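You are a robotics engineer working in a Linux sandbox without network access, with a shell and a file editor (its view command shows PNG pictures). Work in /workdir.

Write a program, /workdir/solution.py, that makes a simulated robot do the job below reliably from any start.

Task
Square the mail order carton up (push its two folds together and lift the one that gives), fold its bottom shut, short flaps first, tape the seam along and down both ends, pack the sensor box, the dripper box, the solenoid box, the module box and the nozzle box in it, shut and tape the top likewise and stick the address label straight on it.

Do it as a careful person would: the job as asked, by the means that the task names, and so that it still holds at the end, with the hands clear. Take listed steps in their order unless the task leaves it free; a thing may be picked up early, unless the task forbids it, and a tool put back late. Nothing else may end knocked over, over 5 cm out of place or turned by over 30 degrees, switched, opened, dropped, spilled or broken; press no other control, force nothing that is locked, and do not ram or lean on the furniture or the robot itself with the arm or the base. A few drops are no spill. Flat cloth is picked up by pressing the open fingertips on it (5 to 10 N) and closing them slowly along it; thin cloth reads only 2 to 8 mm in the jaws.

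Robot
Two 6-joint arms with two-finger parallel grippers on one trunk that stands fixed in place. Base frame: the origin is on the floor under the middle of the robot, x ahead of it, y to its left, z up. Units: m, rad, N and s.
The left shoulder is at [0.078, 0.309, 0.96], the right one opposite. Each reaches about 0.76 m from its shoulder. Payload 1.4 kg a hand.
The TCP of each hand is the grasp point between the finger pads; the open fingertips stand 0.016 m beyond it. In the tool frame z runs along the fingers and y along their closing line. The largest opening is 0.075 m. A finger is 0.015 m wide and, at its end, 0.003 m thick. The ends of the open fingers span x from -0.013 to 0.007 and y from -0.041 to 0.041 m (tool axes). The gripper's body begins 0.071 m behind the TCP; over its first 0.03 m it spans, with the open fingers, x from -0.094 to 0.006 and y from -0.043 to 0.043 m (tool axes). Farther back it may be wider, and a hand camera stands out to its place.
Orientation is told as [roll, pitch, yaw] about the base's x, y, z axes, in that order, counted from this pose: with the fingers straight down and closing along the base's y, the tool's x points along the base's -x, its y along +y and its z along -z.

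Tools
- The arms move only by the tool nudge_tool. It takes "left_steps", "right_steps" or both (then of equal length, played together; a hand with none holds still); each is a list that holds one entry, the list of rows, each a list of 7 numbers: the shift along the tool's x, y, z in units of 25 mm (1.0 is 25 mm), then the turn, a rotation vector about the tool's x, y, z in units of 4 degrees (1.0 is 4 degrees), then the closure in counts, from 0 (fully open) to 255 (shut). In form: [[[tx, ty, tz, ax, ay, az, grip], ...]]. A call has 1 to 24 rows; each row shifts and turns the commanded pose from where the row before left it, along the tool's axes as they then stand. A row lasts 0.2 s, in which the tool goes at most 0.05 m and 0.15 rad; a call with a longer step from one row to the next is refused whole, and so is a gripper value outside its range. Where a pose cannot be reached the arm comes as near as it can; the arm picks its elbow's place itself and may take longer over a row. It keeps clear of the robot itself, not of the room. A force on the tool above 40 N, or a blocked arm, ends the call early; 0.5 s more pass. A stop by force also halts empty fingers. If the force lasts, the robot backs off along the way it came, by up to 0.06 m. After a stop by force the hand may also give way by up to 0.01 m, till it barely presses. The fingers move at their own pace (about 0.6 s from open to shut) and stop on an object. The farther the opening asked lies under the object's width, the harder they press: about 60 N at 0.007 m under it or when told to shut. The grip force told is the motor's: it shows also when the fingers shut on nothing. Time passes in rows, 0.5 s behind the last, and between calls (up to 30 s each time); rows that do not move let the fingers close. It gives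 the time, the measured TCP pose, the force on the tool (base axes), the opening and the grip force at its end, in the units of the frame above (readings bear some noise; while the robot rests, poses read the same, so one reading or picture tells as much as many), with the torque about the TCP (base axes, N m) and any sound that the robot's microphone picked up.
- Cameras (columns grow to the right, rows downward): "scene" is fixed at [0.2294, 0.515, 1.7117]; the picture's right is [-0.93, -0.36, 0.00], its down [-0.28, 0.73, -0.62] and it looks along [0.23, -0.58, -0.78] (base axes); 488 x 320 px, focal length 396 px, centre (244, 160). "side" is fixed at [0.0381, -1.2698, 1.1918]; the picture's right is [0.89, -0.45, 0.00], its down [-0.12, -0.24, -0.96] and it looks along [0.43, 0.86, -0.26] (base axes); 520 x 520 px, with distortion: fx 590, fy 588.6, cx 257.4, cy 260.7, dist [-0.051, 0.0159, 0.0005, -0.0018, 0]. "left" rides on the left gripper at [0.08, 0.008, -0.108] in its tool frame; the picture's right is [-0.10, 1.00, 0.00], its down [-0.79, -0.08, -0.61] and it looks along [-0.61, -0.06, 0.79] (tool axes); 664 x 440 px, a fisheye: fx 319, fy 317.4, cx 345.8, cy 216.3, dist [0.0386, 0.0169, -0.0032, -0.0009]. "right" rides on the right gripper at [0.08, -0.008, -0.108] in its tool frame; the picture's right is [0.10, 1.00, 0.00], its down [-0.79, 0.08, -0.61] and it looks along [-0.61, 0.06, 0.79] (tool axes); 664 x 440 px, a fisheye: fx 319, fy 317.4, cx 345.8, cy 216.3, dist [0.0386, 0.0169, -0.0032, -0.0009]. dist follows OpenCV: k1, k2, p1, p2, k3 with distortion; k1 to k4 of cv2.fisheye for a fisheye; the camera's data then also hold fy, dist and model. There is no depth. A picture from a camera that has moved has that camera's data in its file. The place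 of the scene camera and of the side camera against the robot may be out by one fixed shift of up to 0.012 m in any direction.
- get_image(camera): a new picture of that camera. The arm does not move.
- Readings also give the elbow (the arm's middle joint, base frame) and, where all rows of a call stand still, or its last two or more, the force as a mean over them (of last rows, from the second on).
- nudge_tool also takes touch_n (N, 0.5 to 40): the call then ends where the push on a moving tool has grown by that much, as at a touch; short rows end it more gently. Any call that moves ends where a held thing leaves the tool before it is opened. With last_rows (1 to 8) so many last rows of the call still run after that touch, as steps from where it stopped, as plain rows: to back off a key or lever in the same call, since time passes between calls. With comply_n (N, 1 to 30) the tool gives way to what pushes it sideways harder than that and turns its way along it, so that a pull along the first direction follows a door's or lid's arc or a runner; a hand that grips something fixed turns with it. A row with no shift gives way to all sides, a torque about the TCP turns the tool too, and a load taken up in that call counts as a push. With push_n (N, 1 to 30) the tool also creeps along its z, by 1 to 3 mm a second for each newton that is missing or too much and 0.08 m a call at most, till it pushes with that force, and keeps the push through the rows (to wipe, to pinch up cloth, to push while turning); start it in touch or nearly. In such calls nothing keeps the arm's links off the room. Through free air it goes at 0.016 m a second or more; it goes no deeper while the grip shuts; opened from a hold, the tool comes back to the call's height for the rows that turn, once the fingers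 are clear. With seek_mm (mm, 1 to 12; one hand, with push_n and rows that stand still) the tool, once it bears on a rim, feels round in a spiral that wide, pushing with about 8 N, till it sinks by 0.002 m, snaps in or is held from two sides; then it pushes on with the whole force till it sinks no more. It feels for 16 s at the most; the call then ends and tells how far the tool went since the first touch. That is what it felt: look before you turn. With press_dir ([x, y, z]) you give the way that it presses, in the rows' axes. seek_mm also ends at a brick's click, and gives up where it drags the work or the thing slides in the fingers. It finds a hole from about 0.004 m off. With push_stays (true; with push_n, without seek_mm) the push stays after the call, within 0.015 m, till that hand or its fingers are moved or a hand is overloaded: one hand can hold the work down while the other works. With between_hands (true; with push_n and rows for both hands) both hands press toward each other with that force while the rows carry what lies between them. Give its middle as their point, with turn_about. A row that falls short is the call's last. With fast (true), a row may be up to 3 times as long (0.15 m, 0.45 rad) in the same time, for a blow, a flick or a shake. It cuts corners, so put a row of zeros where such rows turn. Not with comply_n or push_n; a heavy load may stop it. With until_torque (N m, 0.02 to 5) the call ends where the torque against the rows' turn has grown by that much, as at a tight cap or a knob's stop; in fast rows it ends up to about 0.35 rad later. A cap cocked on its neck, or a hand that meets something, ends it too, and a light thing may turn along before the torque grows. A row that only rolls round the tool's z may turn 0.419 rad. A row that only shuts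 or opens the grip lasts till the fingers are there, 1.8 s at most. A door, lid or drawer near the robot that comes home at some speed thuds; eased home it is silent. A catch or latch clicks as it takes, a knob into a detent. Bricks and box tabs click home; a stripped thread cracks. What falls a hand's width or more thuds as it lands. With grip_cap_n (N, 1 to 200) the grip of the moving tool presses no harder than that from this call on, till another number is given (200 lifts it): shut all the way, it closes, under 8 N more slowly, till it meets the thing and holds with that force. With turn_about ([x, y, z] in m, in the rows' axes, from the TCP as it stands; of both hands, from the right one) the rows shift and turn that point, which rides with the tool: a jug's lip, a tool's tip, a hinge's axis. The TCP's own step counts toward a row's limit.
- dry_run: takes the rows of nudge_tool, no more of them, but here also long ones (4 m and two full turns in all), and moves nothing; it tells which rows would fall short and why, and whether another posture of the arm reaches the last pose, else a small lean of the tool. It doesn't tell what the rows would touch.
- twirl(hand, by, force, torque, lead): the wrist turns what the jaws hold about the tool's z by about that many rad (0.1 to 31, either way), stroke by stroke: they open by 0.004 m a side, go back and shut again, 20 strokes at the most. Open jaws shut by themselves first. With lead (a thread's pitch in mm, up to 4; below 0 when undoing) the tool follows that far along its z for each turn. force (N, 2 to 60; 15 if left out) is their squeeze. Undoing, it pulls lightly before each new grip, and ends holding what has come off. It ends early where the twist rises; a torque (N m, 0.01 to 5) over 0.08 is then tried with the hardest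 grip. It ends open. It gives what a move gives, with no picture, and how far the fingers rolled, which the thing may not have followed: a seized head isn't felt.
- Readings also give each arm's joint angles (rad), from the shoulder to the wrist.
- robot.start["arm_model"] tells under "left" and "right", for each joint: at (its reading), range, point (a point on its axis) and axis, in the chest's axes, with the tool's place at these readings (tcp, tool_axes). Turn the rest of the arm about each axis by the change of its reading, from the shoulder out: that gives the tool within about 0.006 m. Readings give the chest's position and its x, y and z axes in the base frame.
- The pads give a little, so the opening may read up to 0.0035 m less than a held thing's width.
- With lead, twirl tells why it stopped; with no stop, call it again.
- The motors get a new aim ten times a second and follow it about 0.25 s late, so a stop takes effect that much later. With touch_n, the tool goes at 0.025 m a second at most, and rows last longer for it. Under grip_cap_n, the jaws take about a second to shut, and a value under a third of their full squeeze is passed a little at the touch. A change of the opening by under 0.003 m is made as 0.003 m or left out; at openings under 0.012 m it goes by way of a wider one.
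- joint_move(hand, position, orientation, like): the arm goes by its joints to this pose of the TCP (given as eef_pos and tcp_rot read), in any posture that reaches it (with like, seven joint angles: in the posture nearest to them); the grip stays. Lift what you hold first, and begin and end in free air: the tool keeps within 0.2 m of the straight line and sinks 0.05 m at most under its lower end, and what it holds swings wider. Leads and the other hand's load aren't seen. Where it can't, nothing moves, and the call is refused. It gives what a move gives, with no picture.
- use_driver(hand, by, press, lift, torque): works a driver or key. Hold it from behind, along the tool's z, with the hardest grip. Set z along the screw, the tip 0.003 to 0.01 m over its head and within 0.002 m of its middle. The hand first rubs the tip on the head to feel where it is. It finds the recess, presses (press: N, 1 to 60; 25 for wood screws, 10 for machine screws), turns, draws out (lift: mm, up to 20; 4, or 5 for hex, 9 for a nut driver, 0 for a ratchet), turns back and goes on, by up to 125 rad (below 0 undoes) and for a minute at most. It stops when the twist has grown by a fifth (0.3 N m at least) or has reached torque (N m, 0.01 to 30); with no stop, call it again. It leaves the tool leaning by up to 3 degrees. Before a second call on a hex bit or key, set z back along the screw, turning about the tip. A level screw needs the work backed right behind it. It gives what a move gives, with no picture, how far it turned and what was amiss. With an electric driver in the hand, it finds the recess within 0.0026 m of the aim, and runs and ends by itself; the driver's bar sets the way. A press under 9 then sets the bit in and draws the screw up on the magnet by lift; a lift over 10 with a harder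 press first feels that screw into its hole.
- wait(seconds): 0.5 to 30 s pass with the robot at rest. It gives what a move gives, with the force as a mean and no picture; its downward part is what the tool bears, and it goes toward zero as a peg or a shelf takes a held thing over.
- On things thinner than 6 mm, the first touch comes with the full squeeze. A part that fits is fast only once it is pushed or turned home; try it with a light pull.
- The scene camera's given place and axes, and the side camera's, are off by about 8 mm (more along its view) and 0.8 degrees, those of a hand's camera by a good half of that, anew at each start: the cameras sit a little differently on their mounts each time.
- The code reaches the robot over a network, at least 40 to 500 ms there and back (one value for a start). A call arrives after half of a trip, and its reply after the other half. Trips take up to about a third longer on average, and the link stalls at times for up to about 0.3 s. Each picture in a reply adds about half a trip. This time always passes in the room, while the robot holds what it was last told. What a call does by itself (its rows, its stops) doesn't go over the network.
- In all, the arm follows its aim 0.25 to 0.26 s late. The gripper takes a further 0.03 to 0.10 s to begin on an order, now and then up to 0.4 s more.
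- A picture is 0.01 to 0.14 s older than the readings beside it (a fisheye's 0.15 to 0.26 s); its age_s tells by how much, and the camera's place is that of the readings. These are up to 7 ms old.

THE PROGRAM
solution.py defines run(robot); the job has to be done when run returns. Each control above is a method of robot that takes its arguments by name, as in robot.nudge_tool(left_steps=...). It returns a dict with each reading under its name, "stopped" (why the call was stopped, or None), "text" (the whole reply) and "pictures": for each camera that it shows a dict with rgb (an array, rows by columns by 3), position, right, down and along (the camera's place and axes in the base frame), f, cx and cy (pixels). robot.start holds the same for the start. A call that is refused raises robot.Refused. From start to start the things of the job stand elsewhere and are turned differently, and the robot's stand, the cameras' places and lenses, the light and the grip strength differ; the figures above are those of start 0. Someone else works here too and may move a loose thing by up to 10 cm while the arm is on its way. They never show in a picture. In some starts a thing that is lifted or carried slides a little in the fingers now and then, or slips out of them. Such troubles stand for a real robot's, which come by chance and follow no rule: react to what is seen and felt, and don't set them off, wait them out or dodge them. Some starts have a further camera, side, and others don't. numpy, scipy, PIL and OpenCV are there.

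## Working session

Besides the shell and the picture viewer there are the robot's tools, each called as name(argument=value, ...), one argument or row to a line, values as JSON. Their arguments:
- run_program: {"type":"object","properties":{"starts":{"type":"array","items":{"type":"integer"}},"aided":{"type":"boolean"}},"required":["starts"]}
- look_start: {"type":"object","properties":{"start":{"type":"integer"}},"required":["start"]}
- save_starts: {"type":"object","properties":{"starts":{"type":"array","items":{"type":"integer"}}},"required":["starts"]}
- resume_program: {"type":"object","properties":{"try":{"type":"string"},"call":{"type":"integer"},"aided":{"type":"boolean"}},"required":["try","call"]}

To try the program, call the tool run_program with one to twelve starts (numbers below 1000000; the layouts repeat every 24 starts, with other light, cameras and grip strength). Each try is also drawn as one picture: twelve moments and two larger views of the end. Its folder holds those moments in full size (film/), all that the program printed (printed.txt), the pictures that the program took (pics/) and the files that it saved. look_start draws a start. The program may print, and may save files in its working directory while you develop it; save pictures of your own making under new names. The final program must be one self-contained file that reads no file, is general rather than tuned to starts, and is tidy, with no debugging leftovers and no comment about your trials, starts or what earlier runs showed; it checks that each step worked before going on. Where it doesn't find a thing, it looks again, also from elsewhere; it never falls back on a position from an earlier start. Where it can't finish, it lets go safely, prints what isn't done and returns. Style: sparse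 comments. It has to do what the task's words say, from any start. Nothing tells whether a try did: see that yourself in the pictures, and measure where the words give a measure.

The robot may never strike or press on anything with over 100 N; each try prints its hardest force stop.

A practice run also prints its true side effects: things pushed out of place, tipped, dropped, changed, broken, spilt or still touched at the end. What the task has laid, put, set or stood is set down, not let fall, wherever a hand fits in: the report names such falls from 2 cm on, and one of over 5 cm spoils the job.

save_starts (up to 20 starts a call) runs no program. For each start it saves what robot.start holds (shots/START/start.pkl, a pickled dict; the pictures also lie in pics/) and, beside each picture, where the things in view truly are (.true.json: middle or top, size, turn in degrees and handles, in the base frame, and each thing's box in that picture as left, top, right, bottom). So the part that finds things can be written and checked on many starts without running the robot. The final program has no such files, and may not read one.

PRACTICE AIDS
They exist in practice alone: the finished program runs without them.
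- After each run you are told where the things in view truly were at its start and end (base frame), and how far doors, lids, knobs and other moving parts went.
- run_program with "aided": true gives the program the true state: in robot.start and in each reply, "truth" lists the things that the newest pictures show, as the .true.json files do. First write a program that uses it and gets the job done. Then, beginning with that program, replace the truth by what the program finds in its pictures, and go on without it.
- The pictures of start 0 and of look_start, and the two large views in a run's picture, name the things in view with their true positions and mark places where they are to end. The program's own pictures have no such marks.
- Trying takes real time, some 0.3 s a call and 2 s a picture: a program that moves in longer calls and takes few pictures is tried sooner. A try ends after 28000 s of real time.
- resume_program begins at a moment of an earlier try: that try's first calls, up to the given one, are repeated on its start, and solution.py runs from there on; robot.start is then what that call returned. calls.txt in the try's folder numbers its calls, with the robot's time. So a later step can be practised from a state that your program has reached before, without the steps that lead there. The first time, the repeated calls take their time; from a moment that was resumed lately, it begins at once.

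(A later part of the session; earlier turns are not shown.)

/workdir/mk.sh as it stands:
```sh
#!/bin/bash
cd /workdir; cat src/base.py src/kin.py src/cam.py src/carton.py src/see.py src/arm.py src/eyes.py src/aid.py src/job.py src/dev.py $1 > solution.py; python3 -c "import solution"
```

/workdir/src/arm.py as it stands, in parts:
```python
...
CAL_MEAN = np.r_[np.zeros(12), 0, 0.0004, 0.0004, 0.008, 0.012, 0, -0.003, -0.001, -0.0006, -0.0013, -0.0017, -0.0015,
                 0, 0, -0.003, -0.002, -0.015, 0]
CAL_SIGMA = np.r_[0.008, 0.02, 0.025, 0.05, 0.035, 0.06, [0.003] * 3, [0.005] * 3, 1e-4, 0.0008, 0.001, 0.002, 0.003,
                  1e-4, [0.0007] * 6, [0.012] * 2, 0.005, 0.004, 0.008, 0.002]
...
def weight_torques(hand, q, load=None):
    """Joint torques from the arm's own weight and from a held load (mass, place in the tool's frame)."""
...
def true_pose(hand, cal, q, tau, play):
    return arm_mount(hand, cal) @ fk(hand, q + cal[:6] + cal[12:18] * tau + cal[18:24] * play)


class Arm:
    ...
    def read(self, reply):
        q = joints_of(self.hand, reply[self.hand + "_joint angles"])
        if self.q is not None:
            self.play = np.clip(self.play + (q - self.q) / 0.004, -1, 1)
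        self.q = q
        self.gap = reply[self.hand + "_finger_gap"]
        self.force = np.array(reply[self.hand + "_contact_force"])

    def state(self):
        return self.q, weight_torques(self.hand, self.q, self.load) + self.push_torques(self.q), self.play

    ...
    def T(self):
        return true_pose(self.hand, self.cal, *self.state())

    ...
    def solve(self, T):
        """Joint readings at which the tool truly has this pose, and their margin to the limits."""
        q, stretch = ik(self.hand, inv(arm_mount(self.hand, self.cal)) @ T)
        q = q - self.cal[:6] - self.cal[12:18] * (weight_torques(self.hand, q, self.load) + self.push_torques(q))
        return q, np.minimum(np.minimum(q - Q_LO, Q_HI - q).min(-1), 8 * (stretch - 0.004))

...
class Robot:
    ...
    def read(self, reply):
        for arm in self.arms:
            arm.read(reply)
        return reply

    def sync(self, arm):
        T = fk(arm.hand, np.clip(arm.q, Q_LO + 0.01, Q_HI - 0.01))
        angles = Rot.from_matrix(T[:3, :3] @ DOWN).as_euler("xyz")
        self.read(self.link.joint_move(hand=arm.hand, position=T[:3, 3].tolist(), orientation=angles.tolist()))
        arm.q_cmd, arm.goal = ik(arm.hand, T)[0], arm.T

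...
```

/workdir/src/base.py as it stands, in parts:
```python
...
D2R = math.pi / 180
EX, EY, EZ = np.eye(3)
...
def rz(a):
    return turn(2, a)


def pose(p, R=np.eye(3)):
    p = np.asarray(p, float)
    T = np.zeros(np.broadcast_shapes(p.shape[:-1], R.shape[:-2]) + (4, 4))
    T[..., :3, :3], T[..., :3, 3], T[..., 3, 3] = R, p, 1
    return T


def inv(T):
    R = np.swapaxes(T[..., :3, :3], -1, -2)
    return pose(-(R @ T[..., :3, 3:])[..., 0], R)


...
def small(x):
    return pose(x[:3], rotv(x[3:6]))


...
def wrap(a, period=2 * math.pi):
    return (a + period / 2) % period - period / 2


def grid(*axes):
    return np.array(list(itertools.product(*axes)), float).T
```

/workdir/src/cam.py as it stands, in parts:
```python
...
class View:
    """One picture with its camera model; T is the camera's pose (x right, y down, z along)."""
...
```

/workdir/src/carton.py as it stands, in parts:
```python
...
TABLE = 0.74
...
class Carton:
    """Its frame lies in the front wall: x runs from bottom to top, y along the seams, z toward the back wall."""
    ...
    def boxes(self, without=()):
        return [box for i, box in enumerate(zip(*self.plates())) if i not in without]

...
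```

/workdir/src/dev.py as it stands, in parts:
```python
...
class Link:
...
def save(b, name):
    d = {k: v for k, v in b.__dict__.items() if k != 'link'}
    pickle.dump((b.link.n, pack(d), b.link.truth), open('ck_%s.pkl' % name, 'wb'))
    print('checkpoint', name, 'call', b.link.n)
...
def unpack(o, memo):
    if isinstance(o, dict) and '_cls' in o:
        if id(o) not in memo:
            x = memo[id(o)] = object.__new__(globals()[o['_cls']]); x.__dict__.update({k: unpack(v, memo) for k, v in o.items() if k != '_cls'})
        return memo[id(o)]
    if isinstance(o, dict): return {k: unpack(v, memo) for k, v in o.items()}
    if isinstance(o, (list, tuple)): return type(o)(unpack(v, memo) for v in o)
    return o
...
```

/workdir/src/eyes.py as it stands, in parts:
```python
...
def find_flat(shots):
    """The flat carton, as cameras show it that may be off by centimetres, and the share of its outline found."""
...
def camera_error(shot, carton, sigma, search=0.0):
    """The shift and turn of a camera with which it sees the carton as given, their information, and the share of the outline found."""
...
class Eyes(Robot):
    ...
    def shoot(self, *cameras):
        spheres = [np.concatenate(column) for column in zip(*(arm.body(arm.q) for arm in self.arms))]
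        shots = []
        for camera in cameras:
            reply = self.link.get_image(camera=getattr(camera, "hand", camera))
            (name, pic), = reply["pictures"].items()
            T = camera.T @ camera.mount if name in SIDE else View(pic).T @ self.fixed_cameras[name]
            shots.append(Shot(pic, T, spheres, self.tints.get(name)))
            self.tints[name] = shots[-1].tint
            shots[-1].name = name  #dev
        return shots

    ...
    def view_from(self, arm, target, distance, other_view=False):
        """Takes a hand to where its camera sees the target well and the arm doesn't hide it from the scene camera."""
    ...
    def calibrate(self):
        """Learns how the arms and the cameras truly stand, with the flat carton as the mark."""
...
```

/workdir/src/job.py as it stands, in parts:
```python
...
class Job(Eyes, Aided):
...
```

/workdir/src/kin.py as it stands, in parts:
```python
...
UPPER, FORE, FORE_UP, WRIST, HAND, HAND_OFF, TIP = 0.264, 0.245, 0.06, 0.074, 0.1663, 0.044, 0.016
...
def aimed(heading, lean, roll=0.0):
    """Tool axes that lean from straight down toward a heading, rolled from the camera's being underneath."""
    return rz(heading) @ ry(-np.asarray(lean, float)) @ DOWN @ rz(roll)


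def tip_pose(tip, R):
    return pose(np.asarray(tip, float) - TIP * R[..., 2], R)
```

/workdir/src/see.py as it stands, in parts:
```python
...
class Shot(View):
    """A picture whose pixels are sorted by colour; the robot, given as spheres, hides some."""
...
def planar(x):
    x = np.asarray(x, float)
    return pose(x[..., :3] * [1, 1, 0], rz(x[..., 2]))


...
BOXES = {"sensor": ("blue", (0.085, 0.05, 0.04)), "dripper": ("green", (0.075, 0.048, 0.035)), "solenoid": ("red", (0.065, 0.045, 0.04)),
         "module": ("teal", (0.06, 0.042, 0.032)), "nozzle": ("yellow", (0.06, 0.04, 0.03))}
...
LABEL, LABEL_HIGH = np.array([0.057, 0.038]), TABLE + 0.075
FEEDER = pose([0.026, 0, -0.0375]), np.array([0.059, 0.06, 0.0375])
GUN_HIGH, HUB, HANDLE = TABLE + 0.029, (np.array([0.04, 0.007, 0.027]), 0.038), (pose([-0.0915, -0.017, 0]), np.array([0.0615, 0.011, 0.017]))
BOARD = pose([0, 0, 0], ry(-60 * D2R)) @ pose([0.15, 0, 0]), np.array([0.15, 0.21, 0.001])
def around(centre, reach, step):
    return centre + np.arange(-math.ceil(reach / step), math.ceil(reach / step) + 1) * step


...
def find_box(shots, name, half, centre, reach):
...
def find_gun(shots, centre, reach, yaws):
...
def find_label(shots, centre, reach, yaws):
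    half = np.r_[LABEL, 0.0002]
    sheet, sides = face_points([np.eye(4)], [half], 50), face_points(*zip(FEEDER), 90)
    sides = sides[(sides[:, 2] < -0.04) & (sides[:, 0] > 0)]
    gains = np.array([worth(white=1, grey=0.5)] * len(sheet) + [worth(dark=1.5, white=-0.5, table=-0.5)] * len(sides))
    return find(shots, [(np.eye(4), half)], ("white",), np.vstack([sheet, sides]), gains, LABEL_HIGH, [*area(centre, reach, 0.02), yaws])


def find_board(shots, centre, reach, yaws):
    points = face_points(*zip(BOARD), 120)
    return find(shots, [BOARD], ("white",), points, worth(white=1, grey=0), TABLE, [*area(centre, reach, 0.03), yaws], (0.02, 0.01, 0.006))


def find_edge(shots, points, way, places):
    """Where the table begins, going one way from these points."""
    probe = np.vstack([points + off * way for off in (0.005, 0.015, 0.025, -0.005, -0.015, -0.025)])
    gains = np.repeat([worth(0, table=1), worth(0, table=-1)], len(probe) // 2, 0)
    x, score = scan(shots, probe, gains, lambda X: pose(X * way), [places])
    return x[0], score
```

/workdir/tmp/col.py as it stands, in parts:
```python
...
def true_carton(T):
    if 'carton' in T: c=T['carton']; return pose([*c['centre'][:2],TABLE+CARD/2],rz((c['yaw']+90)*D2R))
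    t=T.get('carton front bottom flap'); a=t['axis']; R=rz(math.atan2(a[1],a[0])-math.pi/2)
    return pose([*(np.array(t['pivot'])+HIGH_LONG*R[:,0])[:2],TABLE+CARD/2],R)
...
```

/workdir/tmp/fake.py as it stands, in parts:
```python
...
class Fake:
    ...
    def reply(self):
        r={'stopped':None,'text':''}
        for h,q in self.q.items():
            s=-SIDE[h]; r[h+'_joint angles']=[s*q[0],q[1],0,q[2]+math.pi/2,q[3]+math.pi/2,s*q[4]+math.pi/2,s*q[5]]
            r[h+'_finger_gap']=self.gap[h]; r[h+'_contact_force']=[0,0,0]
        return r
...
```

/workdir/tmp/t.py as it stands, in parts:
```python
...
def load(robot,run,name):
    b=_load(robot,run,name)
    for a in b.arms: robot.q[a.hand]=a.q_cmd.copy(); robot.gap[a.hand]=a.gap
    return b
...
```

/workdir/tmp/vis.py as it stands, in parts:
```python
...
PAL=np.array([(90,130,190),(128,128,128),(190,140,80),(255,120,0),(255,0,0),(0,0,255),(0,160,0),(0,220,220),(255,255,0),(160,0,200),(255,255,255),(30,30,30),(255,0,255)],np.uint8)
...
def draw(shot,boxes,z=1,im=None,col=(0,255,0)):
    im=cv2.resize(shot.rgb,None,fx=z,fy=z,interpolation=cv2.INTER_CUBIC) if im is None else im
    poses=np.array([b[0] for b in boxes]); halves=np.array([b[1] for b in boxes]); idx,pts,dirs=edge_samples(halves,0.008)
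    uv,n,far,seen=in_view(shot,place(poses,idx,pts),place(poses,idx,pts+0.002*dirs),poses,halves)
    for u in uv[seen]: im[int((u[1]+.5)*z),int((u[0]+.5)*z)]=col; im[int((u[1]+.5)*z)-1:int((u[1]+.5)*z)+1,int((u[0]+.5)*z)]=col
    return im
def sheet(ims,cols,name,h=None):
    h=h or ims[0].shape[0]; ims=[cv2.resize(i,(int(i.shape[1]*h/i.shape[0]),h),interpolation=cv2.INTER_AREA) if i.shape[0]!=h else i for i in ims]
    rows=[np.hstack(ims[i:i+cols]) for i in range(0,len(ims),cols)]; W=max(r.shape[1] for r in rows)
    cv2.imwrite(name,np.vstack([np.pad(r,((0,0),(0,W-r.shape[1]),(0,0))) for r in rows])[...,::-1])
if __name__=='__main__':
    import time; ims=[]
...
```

```bash
cd /workdir && python3 - <<'EOF'
s=open('src/eyes.py').read()
s=s.replace('''            shots[-1].name = name  #dev
''','''            shots[-1].name = name; record(self, shots[-1], pic, spheres, reply)  #dev
''')
open('src/eyes.py','w').write(s)
s=open('src/dev.py').read()
s+='''
def record(b,shot,pic,spheres,reply):
    p={k:v for k,v in pic.items() if k!='rgb'}; c=b.carton
    d=dict(n=b.link.n,t=b.link.t,name=shot.name,pic=p,png=cv2.imencode('.png',pic['rgb'])[1],T=shot.T,spheres=spheres,tint=shot.tint,truth=reply.get('truth'),
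           tag=getattr(b,'tag',''),carton=c and (c.T,c.shear,c.flaps.copy()),states={a.hand:a.state() for a in b.arms},goals={a.hand:a.goal for a in b.arms})
    with open('shots.pkl','ab') as f: pickle.dump(d,f)
'''
open('src/dev.py','w').write(s)
EOF
cat > exp22.py <<'EOF'

def run(robot):
    b=Job(Link(robot)); L,R=b.arms
    for a in b.arms: b.sync(a)
    b.tag='cal'; t=time.process_time(); b.calibrate(); r=b.last_fit
    print('rms %.2f nfev %d cpu %.1f t %.0f'%(np.sqrt(np.mean(r.fun**2)),r.nfev,time.process_time()-t,b.link.t),b.carton.T[:2,3],'%.1f'%(math.atan2(b.carton.T[1,0],b.carton.T[0,0])/D2R))
    save(b,'cal'); b.tag='survey'
    for l,r in (((0.55,0.1),(0.5,-0.62)),((0.45,0.3),(0.68,-0.22))):
        b.view_from(L,np.array([*l,TABLE]),0.4); b.view_from(R,np.array([*r,TABLE]),0.4); b.shoot(L,R,'scene')
    b.shoot('side')
EOF
./mk.sh exp22.py
```

```text
(no output)
```

run_program(
  starts=[0,4,7],
  aided=true,
)

```text
start 0: the program ran to its end; ended at 136 s after 79 calls; force stops 0; side effects: none; picture: runs/061_start0/film.png
truly, at the start (base frame, m): mail order carton middle [0.53, -0.195, 0.742], turned -90.0 degrees; sensor box middle [0.725, -0.097, 0.76], turned -152.0 degrees; mail order carton inside top [0.485, -0.195, 0.828], turned -90.0 degrees; dripper box middle [0.408, 0.034, 0.757], turned 169.0 degrees; solenoid box middle [0.668, 0.163, 0.76], turned 23.0 degrees; module box middle [0.424, 0.176, 0.756], turned -95.0 degrees; nozzle box middle [0.62, -0.018, 0.755], turned 13.0 degrees; address label middle [0.705, 0.045, 0.815], turned -90.0 degrees; mail order carton front bottom flap middle [0.436, -0.195, 0.742], turned to 0.0 degrees (shut 90.0, open 0.0); mail order carton left bottom flap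 middle [0.44, -0.16, 0.749], turned to 0.0 degrees (shut 90.0, open 0.0); mail order carton back bottom flap middle [0.436, -0.365, 0.752], turned to 0.0 degrees (shut 90.0, open 0.0); mail order carton left wall middle [0.53, -0.16, 0.749], turned to 2.0 degrees (shut 90.0, open 0.0); mail order carton right bottom flap middle [0.44, -0.4, 0.745], turned to -0.0 degrees (shut 90.0, open 0.0); mail order carton back wall middle [0.53, -0.365, 0.752], turned to 178.0 degrees (shut 90.0, open 0.0); mail order carton right wall middle [0.53, -0.4, 0.745], turned to 2.0 degrees (shut 90.0, open 0.0); mail order carton left top flap middle [0.62, -0.16, 0.749], turned to 0.0 degrees (shut 90.0, open 0.0)
truly, at the end (base frame, m): sensor box middle [0.725, -0.097, 0.76], turned -152.0 degrees; mail order carton inside top [0.485, -0.195, 0.828], turned -90.0 degrees; dripper box middle [0.408, 0.034, 0.757], turned 169.0 degrees; solenoid box middle [0.668, 0.163, 0.76], turned 23.0 degrees; module box middle [0.424, 0.176, 0.756], turned -95.0 degrees; nozzle box middle [0.62, -0.018, 0.755], turned 13.0 degrees; address label middle [0.705, 0.045, 0.815], turned -90.0 degrees; mail order carton back wall middle [0.53, -0.365, 0.752], turned to 178.0 degrees (shut 90.0, open 0.0); mail order carton back top flap middle [0.624, -0.365, 0.752], turned to 0.0 degrees (shut 90.0, open 0.0); mail order carton right wall middle [0.53, -0.4, 0.745], turned to 2.0 degrees (shut 90.0, open 0.0); mail order carton right top flap middle [0.62, -0.4, 0.745], turned to -0.0 degrees (shut 90.0, open 0.0); mail order carton back bottom flap middle [0.436, -0.365, 0.752], turned to 0.0 degrees (shut 90.0, open 0.0); mail order carton front top flap middle [0.624, -0.195, 0.742], turned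 to 0.0 degrees (shut 90.0, open 0.0); mail order carton right bottom flap middle [0.44, -0.4, 0.745], turned to -0.0 degrees (shut 90.0, open 0.0); mail order carton left wall middle [0.53, -0.16, 0.749], turned to 2.0 degrees (shut 90.0, open 0.0); mail order carton left top flap middle [0.62, -0.16, 0.749], turned to 0.0 degrees (shut 90.0, open 0.0)
truly, parts that move: mail order carton front bottom flap turns from 90 (shut) to 0 (open) degrees: 0 at the start, 0 to 0 on the way, 0 at the end; mail order carton left bottom flap turns from 90 (shut) to 0 (open) degrees: 0 at the start, 0 to 0 on the way, 0 at the end; mail order carton back bottom flap turns from 90 (shut) to 0 (open) degrees: 0 at the start, 0 to 0 on the way, 0 at the end; mail order carton left wall turns from 90 (shut) to 0 (open) degrees: 2 at the start, 2 to 2 on the way, 2 at the end; mail order carton right bottom flap turns from 90 (shut) to 0 (open) degrees: -0 at the start, -0 to -0 on the way, -0 at the end; mail order carton back wall turns from 90 (shut) to 0 (open) degrees: 178 at the start, 178 to 178 on the way, 178 at the end; mail order carton right wall turns from 90 (shut) to 0 (open) degrees: 2 at the start, 2 to 2 on the way, 2 at the end; mail order carton left top flap turns from 90 (shut) to 0 (open) degrees: 0 at the start, 0 to 0 on the way, 0 at the end
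rms 0.77 nfev 9 cpu 2.8 t 119 [ 0.523 -0.195] 0.3
checkpoint cal call 68

start 4: the program crashed; ended at 53 s after 35 calls; force stops 0; side effects: none; picture: runs/061_start4/film.png
truly, at the start (base frame, m): mail order carton middle [0.46, -0.242, 0.742], turned -72.0 degrees; sensor box middle [0.558, -0.025, 0.76], turned 76.0 degrees; mail order carton inside top [0.418, -0.255, 0.828], turned -72.0 degrees; dripper box middle [0.46, 0.0, 0.757], turned -95.0 degrees; solenoid box middle [0.425, 0.097, 0.76], turned -121.0 degrees; module box middle [0.407, 0.188, 0.756], turned -84.0 degrees; nozzle box middle [0.659, 0.097, 0.755], turned 88.0 degrees; address label middle [0.752, -0.027, 0.815], turned -86.0 degrees; mail order carton left bottom flap middle [0.364, -0.236, 0.749], turned to 0.0 degrees (shut 90.0, open 0.0); mail order carton front bottom flap middle [0.371, -0.27, 0.742], turned to 0.0 degrees (shut 90.0, open 0.0); mail order carton left wall middle [0.45, -0.208, 0.749], turned to 2.0 degrees (shut 90.0, open 0.0); mail order carton left top flap middle [0.535, -0.181, 0.749], turned to 0.0 degrees (shut 90.0, open 0.0); mail order carton back bottom flap middle [0.423, -0.432, 0.752], turned to 0.0 degrees (shut 90.0, open 0.0); mail order carton front top flap middle [0.55, -0.213, 0.742], turned to 0.0 degrees (shut 90.0, open 0.0); mail order carton back wall middle [0.512, -0.403, 0.752], turned to 178.0 degrees (shut 90.0, open 0.0); mail order carton right bottom flap middle [0.437, -0.464, 0.745], turned to -0.0 degrees (shut 90.0, open 0.0)
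truly, at the end (base frame, m): sensor box middle [0.558, -0.025, 0.76], turned 76.0 degrees; mail order carton inside top [0.418, -0.255, 0.828], turned -72.0 degrees; dripper box middle [0.46, 0.0, 0.757], turned -95.0 degrees; solenoid box middle [0.425, 0.097, 0.76], turned -121.0 degrees; module box middle [0.407, 0.188, 0.756], turned -84.0 degrees; nozzle box middle [0.659, 0.097, 0.755], turned 88.0 degrees; address label middle [0.752, -0.027, 0.815], turned -86.0 degrees; mail order carton left bottom flap middle [0.364, -0.236, 0.749], turned to 0.0 degrees (shut 90.0, open 0.0); mail order carton front bottom flap middle [0.371, -0.27, 0.742], turned to 0.0 degrees (shut 90.0, open 0.0); mail order carton back bottom flap middle [0.423, -0.432, 0.752], turned to 0.0 degrees (shut 90.0, open 0.0); mail order carton left wall middle [0.45, -0.208, 0.749], turned to 2.0 degrees (shut 90.0, open 0.0); mail order carton right bottom flap middle [0.437, -0.464, 0.745], turned to -0.0 degrees (shut 90.0, open 0.0); mail order carton left top flap middle [0.535, -0.181, 0.749], turned to 0.0 degrees (shut 90.0, open 0.0); mail order carton back wall middle [0.512, -0.403, 0.752], turned to 178.0 degrees (shut 90.0, open 0.0); mail order carton front top flap middle [0.55, -0.213, 0.742], turned to 0.0 degrees (shut 90.0, open 0.0); mail order carton right wall middle [0.523, -0.437, 0.745], turned to 2.0 degrees (shut 90.0, open 0.0)
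truly, parts that move: mail order carton left bottom flap turns from 90 (shut) to 0 (open) degrees: 0 at the start, 0 to 0 on the way, 0 at the end; mail order carton front bottom flap turns from 90 (shut) to 0 (open) degrees: 0 at the start, 0 to 0 on the way, 0 at the end; mail order carton left wall turns from 90 (shut) to 0 (open) degrees: 2 at the start, 2 to 2 on the way, 2 at the end; mail order carton left top flap turns from 90 (shut) to 0 (open) degrees: 0 at the start, 0 to 0 on the way, 0 at the end; mail order carton back bottom flap turns from 90 (shut) to 0 (open) degrees: 0 at the start, 0 to 0 on the way, 0 at the end; mail order carton front top flap turns from 90 (shut) to 0 (open) degrees: 0 at the start, 0 to 0 on the way, 0 at the end; mail order carton back wall turns from 90 (shut) to 0 (open) degrees: 178 at the start, 178 to 178 on the way, 178 at the end; mail order carton right bottom flap turns from 90 (shut) to 0 (open) degrees: -0 at the start, -0 to -0 on the way, -0 at the end
Traceback (most recent call last):
  File "solution.py", line 2011, in run
    b.tag='cal'; t=time.process_time(); b.calibrate(); r=b.last_fit
                                        ~~~~~~~~~~~^^
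  File "solution.py", line 1054, in calibrate
    watched = [self.watch_flat(arm) for arm in self.arms]
               ~~~~~~~~~~~~~~~^^^^^
  File "solution.py", line 1018, in watch_flat
    raise Failed("the %s hand's camera doesn't see the flat carton" % arm.hand)
<run_path>.Failed: the left hand's camera doesn't see the flat carton

start 7: the program ran to its end; ended at 162 s after 79 calls; force stops 0; side effects: none; picture: runs/061_start7/film.png
truly, at the start (base frame, m): mail order carton middle [0.402, -0.117, 0.742], turned -75.0 degrees; sensor box middle [0.495, 0.292, 0.76], turned -174.0 degrees; mail order carton inside top [0.359, -0.129, 0.828], turned -75.0 degrees; dripper box middle [0.507, 0.105, 0.757], turned -145.0 degrees; solenoid box middle [0.408, 0.159, 0.76], turned -130.0 degrees; module box middle [0.315, 0.149, 0.756], turned 112.0 degrees; nozzle box middle [0.379, 0.294, 0.755], turned -18.0 degrees; address label middle [0.611, 0.147, 0.815], turned -79.0 degrees; mail order carton left bottom flap middle [0.306, -0.107, 0.749], turned to 0.0 degrees (shut 90.0, open 0.0); mail order carton left wall middle [0.393, -0.083, 0.749], turned to 2.0 degrees (shut 90.0, open 0.0); mail order carton front bottom flap middle [0.312, -0.142, 0.742], turned to 0.0 degrees (shut 90.0, open 0.0); mail order carton left top flap middle [0.48, -0.059, 0.749], turned to 0.0 degrees (shut 90.0, open 0.0); mail order carton front top flap middle [0.493, -0.092, 0.742], turned to 0.0 degrees (shut 90.0, open 0.0); mail order carton back bottom flap middle [0.357, -0.306, 0.752], turned to 0.0 degrees (shut 90.0, open 0.0); mail order carton back wall middle [0.447, -0.281, 0.752], turned to 178.0 degrees (shut 90.0, open 0.0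); mail order carton right bottom flap middle [0.37, -0.338, 0.745], turned to -0.0 degrees (shut 90.0, open 0.0)
truly, at the end (base frame, m): sensor box middle [0.495, 0.292, 0.76], turned -174.0 degrees; mail order carton inside top [0.359, -0.129, 0.828], turned -75.0 degrees; dripper box middle [0.507, 0.105, 0.757], turned -145.0 degrees; solenoid box middle [0.408, 0.159, 0.76], turned -130.0 degrees; module box middle [0.315, 0.149, 0.756], turned 112.0 degrees; nozzle box middle [0.379, 0.294, 0.755], turned -18.0 degrees; address label middle [0.611, 0.147, 0.815], turned -79.0 degrees; mail order carton back top flap middle [0.538, -0.256, 0.752], turned to 0.0 degrees (shut 90.0, open 0.0); mail order carton right top flap middle [0.543, -0.291, 0.745], turned to -0.0 degrees (shut 90.0, open 0.0); mail order carton back wall middle [0.447, -0.281, 0.752], turned to 178.0 degrees (shut 90.0, open 0.0); mail order carton right wall middle [0.457, -0.315, 0.745], turned to 2.0 degrees (shut 90.0, open 0.0); mail order carton front top flap middle [0.493, -0.092, 0.742], turned to 0.0 degrees (shut 90.0, open 0.0); mail order carton back bottom flap middle [0.357, -0.306, 0.752], turned to 0.0 degrees (shut 90.0, open 0.0); mail order carton right bottom flap middle [0.37, -0.338, 0.745], turned to -0.0 degrees (shut 90.0, open 0.0); mail order carton left top flap middle [0.48, -0.059, 0.749], turned to 0.0 degrees (shut 90.0, open 0.0); red tape gun middle [0.508, -0.477, 0.769], turned 10.0 degrees
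truly, parts that move: mail order carton left bottom flap turns from 90 (shut) to 0 (open) degrees: 0 at the start, 0 to 0 on the way, 0 at the end; mail order carton left wall turns from 90 (shut) to 0 (open) degrees: 2 at the start, 2 to 2 on the way, 2 at the end; mail order carton front bottom flap turns from 90 (shut) to 0 (open) degrees: 0 at the start, 0 to 0 on the way, 0 at the end; mail order carton left top flap turns from 90 (shut) to 0 (open) degrees: 0 at the start, 0 to 0 on the way, 0 at the end; mail order carton front top flap turns from 90 (shut) to 0 (open) degrees: 0 at the start, 0 to 0 on the way, 0 at the end; mail order carton back bottom flap turns from 90 (shut) to 0 (open) degrees: 0 at the start, 0 to 0 on the way, 0 at the end; mail order carton back wall turns from 90 (shut) to 0 (open) degrees: 178 at the start, 178 to 178 on the way, 178 at the end; mail order carton right bottom flap turns from 90 (shut) to 0 (open) degrees: -0 at the start, -0 to -0 on the way, -0 at the end
rms 1.10 nfev 10 cpu 2.8 t 143 [ 0.402 -0.113] 15.8
checkpoint cal call 68
```

```bash
cd /workdir && cat >> tmp/vis.py <<'EOF'
def logged(run,s):
    out=[]
    with open(f'/workdir/runs/{run:03d}_start{s}/shots.pkl','rb') as f:
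        while True:
            try: out.append(pickle.load(f))
            except EOFError: return out
def shot_of(d):
    s=Shot({**d['pic'],'rgb':cv2.imdecode(d['png'],1)},d['T'],d['spheres'],d['tint']); s.name=d['name']; return s
EOF
python3 - <<'EOF'
s=open('/workdir/tmp/vis.py').read()
a=s.index("if __name__"); b=s.index('def logged')
open('/workdir/tmp/vis.py','w').write(s[:a]+s[b:])
EOF
cat > tmp/f2.py <<'EOF'
import sys; sys.path.insert(0,'/workdir/tmp')
from vis import *
D=logged(int(sys.argv[1]),int(sys.argv[2])); ims=[]
for d in D:
    if d['name']!=sys.argv[3] or d['tag']!='cal': continue
    s=shot_of(d); c=Carton(*d['carton'])
    x,info,share=camera_error(s,c,[0.03]*3+[0.08]*3,0.15); print((x*1e3).round(),round(share,2),s.tint.round(2),d['states'][d['name']][0].round(1))
    im=draw(s,c.boxes(),col=(255,0,0)); s.T=s.T@small(x); ims.append(draw(s,c.boxes(),im=im))
sheet(ims[:12],4,'tmp/m1.png',320)
EOF
python3 tmp/f2.py 61 4 left
```

```text
[ -6. -20.  -3. -19.   6.  55.] 0.4 [-0.08  0.07  5.11] [-1.   0.7 -0.5 -0.8 -0.2  1.1]
[ 16. -21.   4. -29.  63.  42.] 0.44 [-0.08  0.07  5.08] [-1.3  0.6 -0.2 -1.1 -0.6  1.2]
[ 25. -21. -12. -34.  40.  59.] 0.43 [-0.08  0.07  5.14] [-1.   0.4  0.1 -1.4 -0.2  1.6]
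[ 25. -21. -12. -23.  55.  54.] 0.45 [-0.08  0.07  5.15] [-1.3  0.5  0.3 -1.7 -0.6  1.9]
[ 64. -65.  57.  -4. -10.  44.] 0.74 [-0.08  0.07  5.15] [-0.8  0.5 -0.  -1.4  0.2  1.9]
[-1. -6.  9. 18. 16. 75.] 0.43 [-0.08  0.07  5.18] [-1.2  0.9 -0.6 -1.2 -0.5  1.9]
[ 10. -21.   5.  11. -12.  61.] 0.51 [-0.08  0.07  5.17] [-0.9  0.8 -0.7 -0.8  0.   1.9]
[-12.  16.   6.  32. -65.  12.] 0.51 [-0.08  0.07  5.16] [-0.7  0.6 -0.2 -1.2  0.6 -1.4]
[-58. -43.  74.  23.  -5.  46.] 0.85 [-0.08  0.07  5.13] [-0.5  0.8 -0.3 -1.2  0.9 -1.7]
[-12.  13.   5.  31. -68.   2.] 0.47 [-0.09  0.07  5.2 ] [-0.7  0.9 -0.5 -1.2  0.6 -1.5]
[-59. -48.  46.  41. -25.  36.] 0.8 [-0.08  0.07  5.15] [-0.9  0.7 -0.6 -0.8  0.3 -1.8]
[-50. -29.  36.  46. -55.  21.] 0.72 [-0.08  0.07  5.14] [-1.2  0.7 -0.5 -0.9 -0.1 -1.6]
[-51. -42.  49.  41. -20.  24.] 0.79 [-0.08  0.07  5.1 ] [-0.9  0.4  0.1 -1.4  0.2 -1.8]
```

View /workdir/tmp/m1.png

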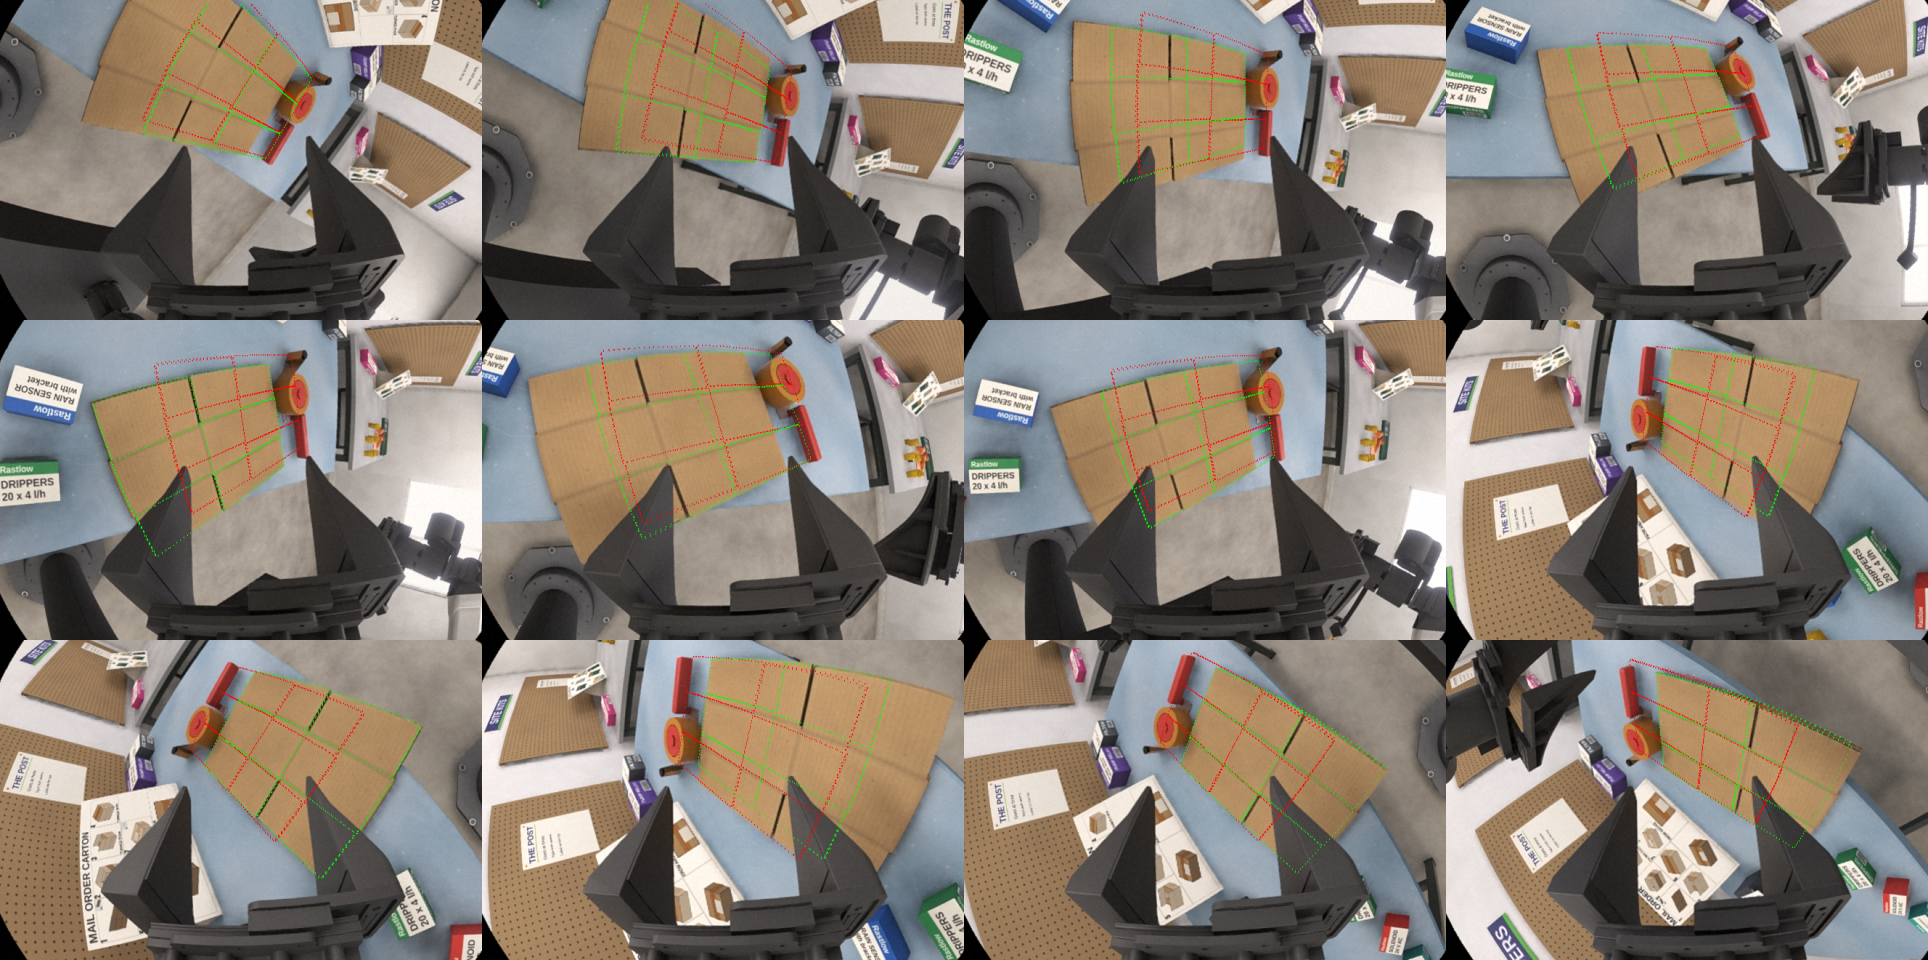

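```bash
cd /workdir && cat > tmp/f3.py <<'EOF'
import sys; sys.path.insert(0,'/workdir/tmp')
from vis import *
ims=[]
for st in (0,4,7):
    d=logged(61,st)[0]; s=shot_of(d); c,share=find_flat([s]); print(share,c.T[:2,3]); ims+=[draw(s,c.boxes()),PAL[s.kind]]
sheet(ims,4,'tmp/m1.png')
EOF
python3 tmp/f3.py
```

```text
0.9655172413793104 [ 0.527 -0.206]
0.6285714285714286 [ 0.501 -0.334]
0.9464285714285714 [ 0.405 -0.115]
```

View /workdir/tmp/m1.png

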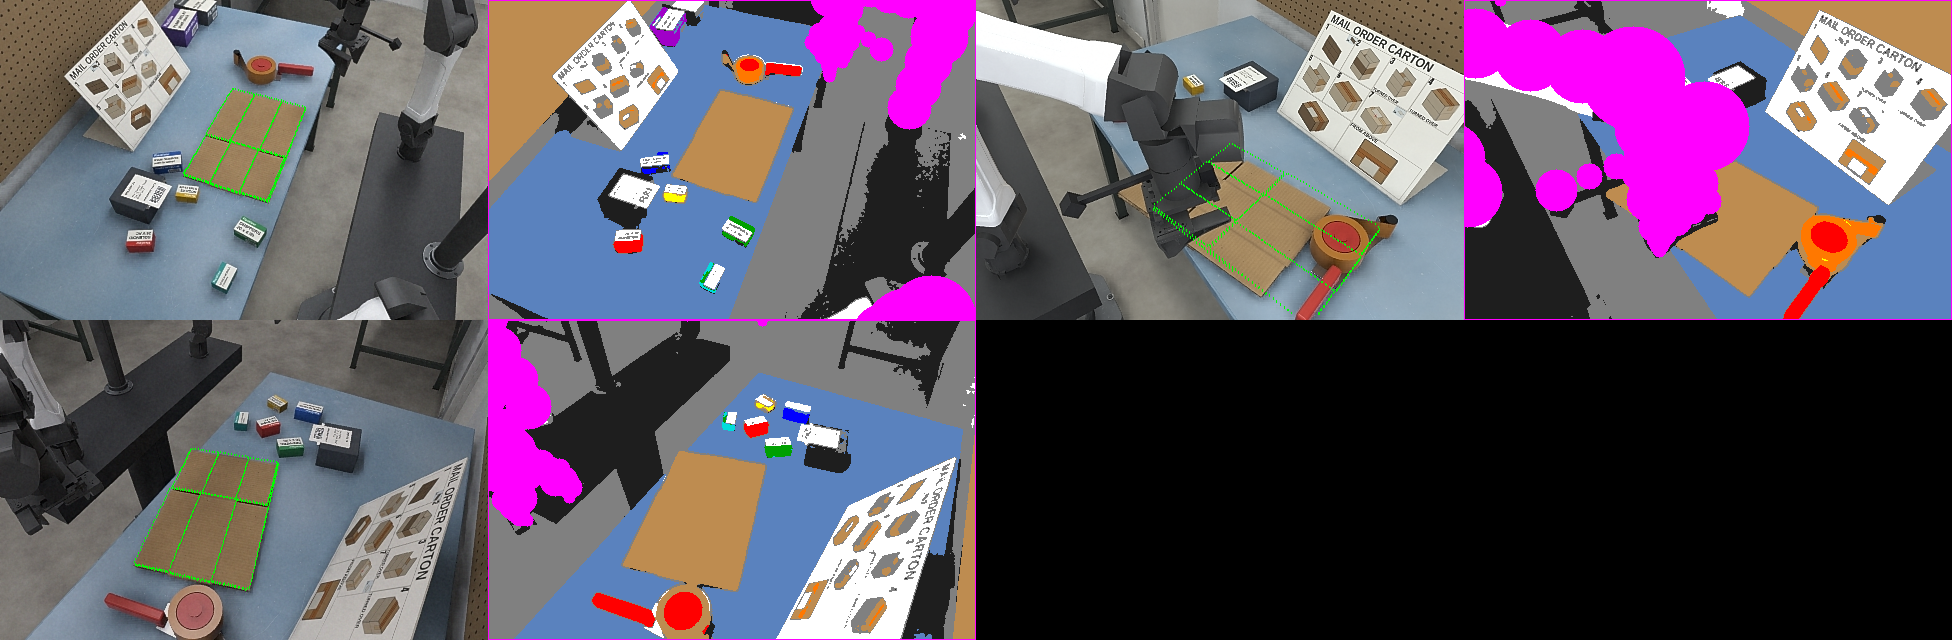

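```bash
cd /workdir && cat > tmp/f4.py <<'EOF'
import sys; sys.path.insert(0,'/workdir/tmp')
from vis import *
print(np.array([View(pickle.load(open(f'shots/{s}/start.pkl','rb'))['pictures']['scene']).T[:3,3] for s in range(24)]).round(2).T)
def ck(run,s,name):
    n,d,truth=pickle.load(open(f'runs/{run:03d}_start{s}/ck_{name}.pkl','rb')); b=Job.__new__(Job); b.__dict__.update(unpack(pickle.loads(d),{})); return b
rng=np.random.default_rng(0)
for s in (0,7):
    b=ck(61,s,'cal'); r=b.last_fit; cov=np.linalg.inv(r.jac.T@r.jac); print(s,'z',r.x[:30].round(1),r.x[30:60].round(1),sep='\n')
    n=3+0
    for i,a in enumerate(b.arms):
        m=(len(r.fun)-3-68)//2; off=r.fun[3+i*(m+34)+30:][:m].reshape(-1,6); print(a.hand,'view rms',np.sqrt((off**2).mean(1)).round(1),'tips',r.fun[3+i*(m+34)+30+m:][:4].round(1))
        for zone,lo,hi in (('carton',[0.33,-0.3,0.75],[0.6,0.0,1.0]),('side',[0.33,0.05,0.75],[0.7,0.4,0.85]) if i==0 else ('gun',[0.33,-0.75,0.75],[0.6,-0.45,0.85])):
            P=rng.uniform(lo,hi,(3000,3)); T=tip_pose(P,aimed(np.arctan2(P[:,1]-a.base[1],P[:,0]-.06)+rng.uniform(-1.2,1.2,3000),rng.uniform(0,1.3,3000),rng.uniform(-2,2,3000)))
            q,mg=a.solve(T); q=q[mg>0.05][:300]; tau=weight_torques(a.hand,q); M=b.carton.middle
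            def tip(x): return (M@inv(planar(x[60:]-r.x[60:]))@inv(M)@true_pose(a.hand,CAL_MEAN+x[30*i:30*i+30]*CAL_SIGMA,q,tau,0)@pose(TIP*EZ))[:,:3,3]
            X=rng.multivariate_normal(r.x,cov,60); E=np.array([tip(x) for x in X])-tip(r.x); print('  ',zone,'posterior sd mm',(E.std(0).mean(0)*1e3).round(1))
            if s==0:
                old=pickle.load(open(f'tmp/cal0{a.hand}.pkl','rb'))[:30]; E=(true_pose(a.hand,old,q,tau,0)@pose(TIP*EZ))[:,:3,3]-tip(r.x); print('      vs old: mean',(E.mean(0)*1e3).round(1),'sd',(E.std(0)*1e3).round(1))
EOF
python3 tmp/f4.py
```

```text
[[ 0.23  0.42  0.36  0.23  0.15  0.13  0.2   0.76  0.22  0.23 -0.01  0.21  0.05  0.41 -0.04  0.19  0.35  0.4   0.05  0.11  0.46  0.19 -0.07  0.27]
 [ 0.52 -0.75  0.57  0.53 -0.81 -1.06  0.57 -0.65 -0.69 -0.66 -0.98  0.58 -0.68 -0.61 -1.33  0.66 -0.7  -0.86 -1.2  -0.98 -0.9  -0.82  0.32  0.58]
 [ 1.71  1.68  1.66  1.7   1.46  1.66  1.66  1.48  1.51  1.6   1.68  1.72  1.43  1.6   1.93  1.7   1.45  1.47  2.01  1.84  1.45  1.95  1.62  1.65]]Traceback (most recent call last):
  File "/workdir/tmp/f4.py", line 8, in <module>
    b=ck(61,s,'cal'); r=b.last_fit; cov=np.linalg.inv(r.jac.T@r.jac); print(s,'z',r.x[:30].round(1),r.x[30:60].round(1),sep='\n')
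                                                      ^^^^^
AttributeError: 'dict' object has no attribute 'jac'
```

```bash
cd /workdir && sed -i 's/r=b.last_fit; cov/import types; r=types.SimpleNamespace(**b.last_fit); cov/; 3d' tmp/f4.py && python3 tmp/f4.py
```

```text
0
z
[ 0.6  0.3  0.6  0.8 -0.3 -1.2 -1.  -0.5 -0.1 -1.2  0.6  1.  -0.   0.5 -0.7  0.3  0.1  0.   1.8  0.4  1.9  0.4 -1.2 -0.9  0.3  0.1  0.6 -0.5  0.2  0.2]
[-0.6  0.1 -0.4  0.7 -0.7 -0.4  0.6 -0.  -1.  -0.9 -0.2 -0.5  0.   0.6 -0.1 -0.3  0.4  0.   0.3  0.   0.3 -1.9 -0.2 -0.1 -0.2 -0.2 -0.2  0.4  0.3 -0.1]
left view rms [0.9 0.6 0.6 0.8 0.5 1.9 0.6 0.7 0.6 1.1 0.7 0.7 0.8] tips [ 0.4 -0.3  0.1 -0.1]
   carton posterior sd mm [0.8 0.7 0.8]
      vs old: mean [7.5 2.4 1.2] sd [0.4 0.8 1. ]
   side posterior sd mm [1.5 1.  1.3]
      vs old: mean [8.6 1.2 0.2] sd [0.8 1.  1. ]
right view rms [0.5 0.5 0.5 1.  0.6 1.5 0.5 0.6 0.7 0.5 0.8 0.8 0.7] tips [-0.1  0.1  0.5 -0.6]
   carton posterior sd mm [0.8 0.5 0.9]
      vs old: mean [ 7.5  1.4 -0.7] sd [0.8 0.3 1.3]
   gun posterior sd mm [0.9 0.6 1.2]
      vs old: mean [7.6 0.6 0.9] sd [0.5 0.5 1.4]
7
z
[ 0.7  1.3 -0.6 -0.2 -0.2 -0.4 -0.9  0.7  0.4 -0.8 -0.3  0.1  0.   0.4 -0.4  0.  -0.3 -0.   0.3 -0.8  0.6  0.4  1.1 -0.  -0.6  0.3  0.8 -0.3 -0.4  0.2]
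[-1.   0.6  0.2  0.4 -1.7 -0.   1.5 -0.1 -3.2  1.3 -0.3 -0.3 -0.   0.3 -0.6 -0.1  0.3  0.   0.1 -0.1  0.9 -0.3  0.1  0.2  0.6 -0.3  0.4 -0.6 -0.9 -0.2]
left view rms [0.5 1.8 0.5 0.7 0.5 0.9 0.8 0.5 0.4 0.4 0.7 1.  0.5] tips [ 0.6 -0.7 -0.8 -0. ]
   carton posterior sd mm [0.6 0.8 0.9]
   side posterior sd mm [1.1 0.9 1.3]
right view rms [0.8 0.6 0.6 0.8 1.4 0.5 0.4 0.7 4.9 1.1 0.5 0.7 0.6] tips [-0.5 -0.1  0.9  0.3]
   carton posterior sd mm [1.  0.7 1. ]
   gun posterior sd mm [2.1 0.9 1.4]
```

```bash
cd /workdir && cat >> tmp/vis.py <<'EOF'
def ck(run,s,name):
    n,d,truth=pickle.load(open(f'/workdir/runs/{run:03d}_start{s}/ck_{name}.pkl','rb')); b=Job.__new__(Job); b.__dict__.update(unpack(pickle.loads(d),{})); return b
def yaw_of(T): return math.atan2(T[1,0],T[0,0])/D2R
EOF
cat > tmp/f5.py <<'EOF'
import sys; sys.path.insert(0,'/workdir/tmp')
from vis import *
import time
ims=[]
for s in (0,7):
    b=ck(61,s,'cal'); S=[shot_of(d) for d in logged(61,s) if d['tag']=='survey']; T=truth(s); G=true_carton(T)@inv(b.carton.T); parts=[]; use=S[:-1]
    for n,(col,size) in BOXES.items():
        t=time.time(); half=np.array(size)/2; P,share,score=find_box(use,n,half,(0.56,0.05),(0.3,0.45)); tr=T[n+' box']; parts.append((P,half))
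        print(n,((G@P)[:2,3]*1e3-np.array(tr['centre'][:2])*1e3).round(1),'%.1f'%wrap(yaw_of(G@P)-tr['yaw'],180),round(share,2),score.round(2),round(time.time()-t,2))
    P,share,score=find_label(use,(0.66,0.08),(0.2,0.3),around(0,0.8,0.2)); tr=T['address label']; print('label',((G@P)[:2,3]*1e3-np.array(tr['centre'][:2])*1e3).round(1),yaw_of(G@P)-tr['yaw']-90,share,score); parts+=[(P,np.r_[LABEL,.0002]),(P@FEEDER[0],FEEDER[1])]
    P,share,score=find_gun(use,(0.52,-0.6),(0.22,0.25),around(0,1.2,0.2)); print('gun',(G@P)[:2,3],yaw_of(G@P),share,score); parts+=[(P@HANDLE[0],HANDLE[1])]+[(P@pose(HUB[0],rz(k*math.pi/6)),HUB[1]*np.array([.975,.26,.03])) for k in range(6)]
    P,share,score=find_board(use,(0.85,-0.2),(0.2,0.3),around(0,0.6,0.15)); print('board',P[:2,3],yaw_of(P),share,score); parts+=[(P@BOARD[0],BOARD[1])]
    print('edge',find_edge(use,grid((0,),np.linspace(-.75,.3,30),(TABLE,)).T,EX,np.arange(.15,.5,.01)),find_edge(use,grid(np.linspace(.4,.8,20),(0,),(TABLE,)).T,-EY,np.arange(-.8,-.2,.01)),find_edge(use,grid(np.linspace(.4,.8,20),(0,),(TABLE,)).T,EY,np.arange(-1.3,-.6,.01)))
    ims+=[draw(S[k],parts) for k in (0,1,4)]
sheet(ims,3,'tmp/m1.png')
EOF
python3 tmp/f5.py
```

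```text
sensor [ 161.7 -229.2] 62.2 0.34 1.67 0.52
dripper [-1.8  0.8] 1.2 0.92 2.63 0.42
solenoid [1.6 2.1] -0.7 0.89 3.89 0.41
module [-1.1  1.9] -0.1 0.76 2.02 0.42
nozzle [1.  0.5] -1.5 0.88 2.21 0.45
label [-0.1  1.8] -0.16427510045127747 0.8712871287128713 3.9923077
gun [ 0.564 -0.616] 11.838914479957424 0.7598566308243727 2.1388888
board [ 0.856 -0.325] 0.2973914824400402 0.6413570274636511 2.7291665
edge (np.float64(0.3425000000000002), np.float32(1.411111)) (np.float64(-0.3999999999999997), np.float32(1.9916667)) (np.float64(-1.0074999999999998), np.float32(0.73333335))
sensor [ 274.6 -519.2] 74.8 0.34 1.89 0.44
dripper [0.3 3.1] 0.2 0.7 3.41 0.44
solenoid [ 360.4 -389.3] 26.4 0.35 1.85 0.45
module [ 450.6 -369.5] -22.1 0.27 2.03 0.5
nozzle [ 386.4 -512.1] -72.0 0.28 2.1 0.43
label [3.6 1.3] -0.7153184836943325 0.7675438596491229 5.1192307
gun [ 0.503 -0.48 ] 11.390023203432737 0.6563380281690141 3.1472225
board [ 0.748 -0.199] -4.070637905382753 0.6589018302828619 2.6666665
edge (np.float64(0.2575000000000001), np.float32(1.2111111)) (np.float64(-0.5074999999999998), np.float32(1.4833333)) (np.float64(-0.8999999999999997), np.float32(0.53333336))
```

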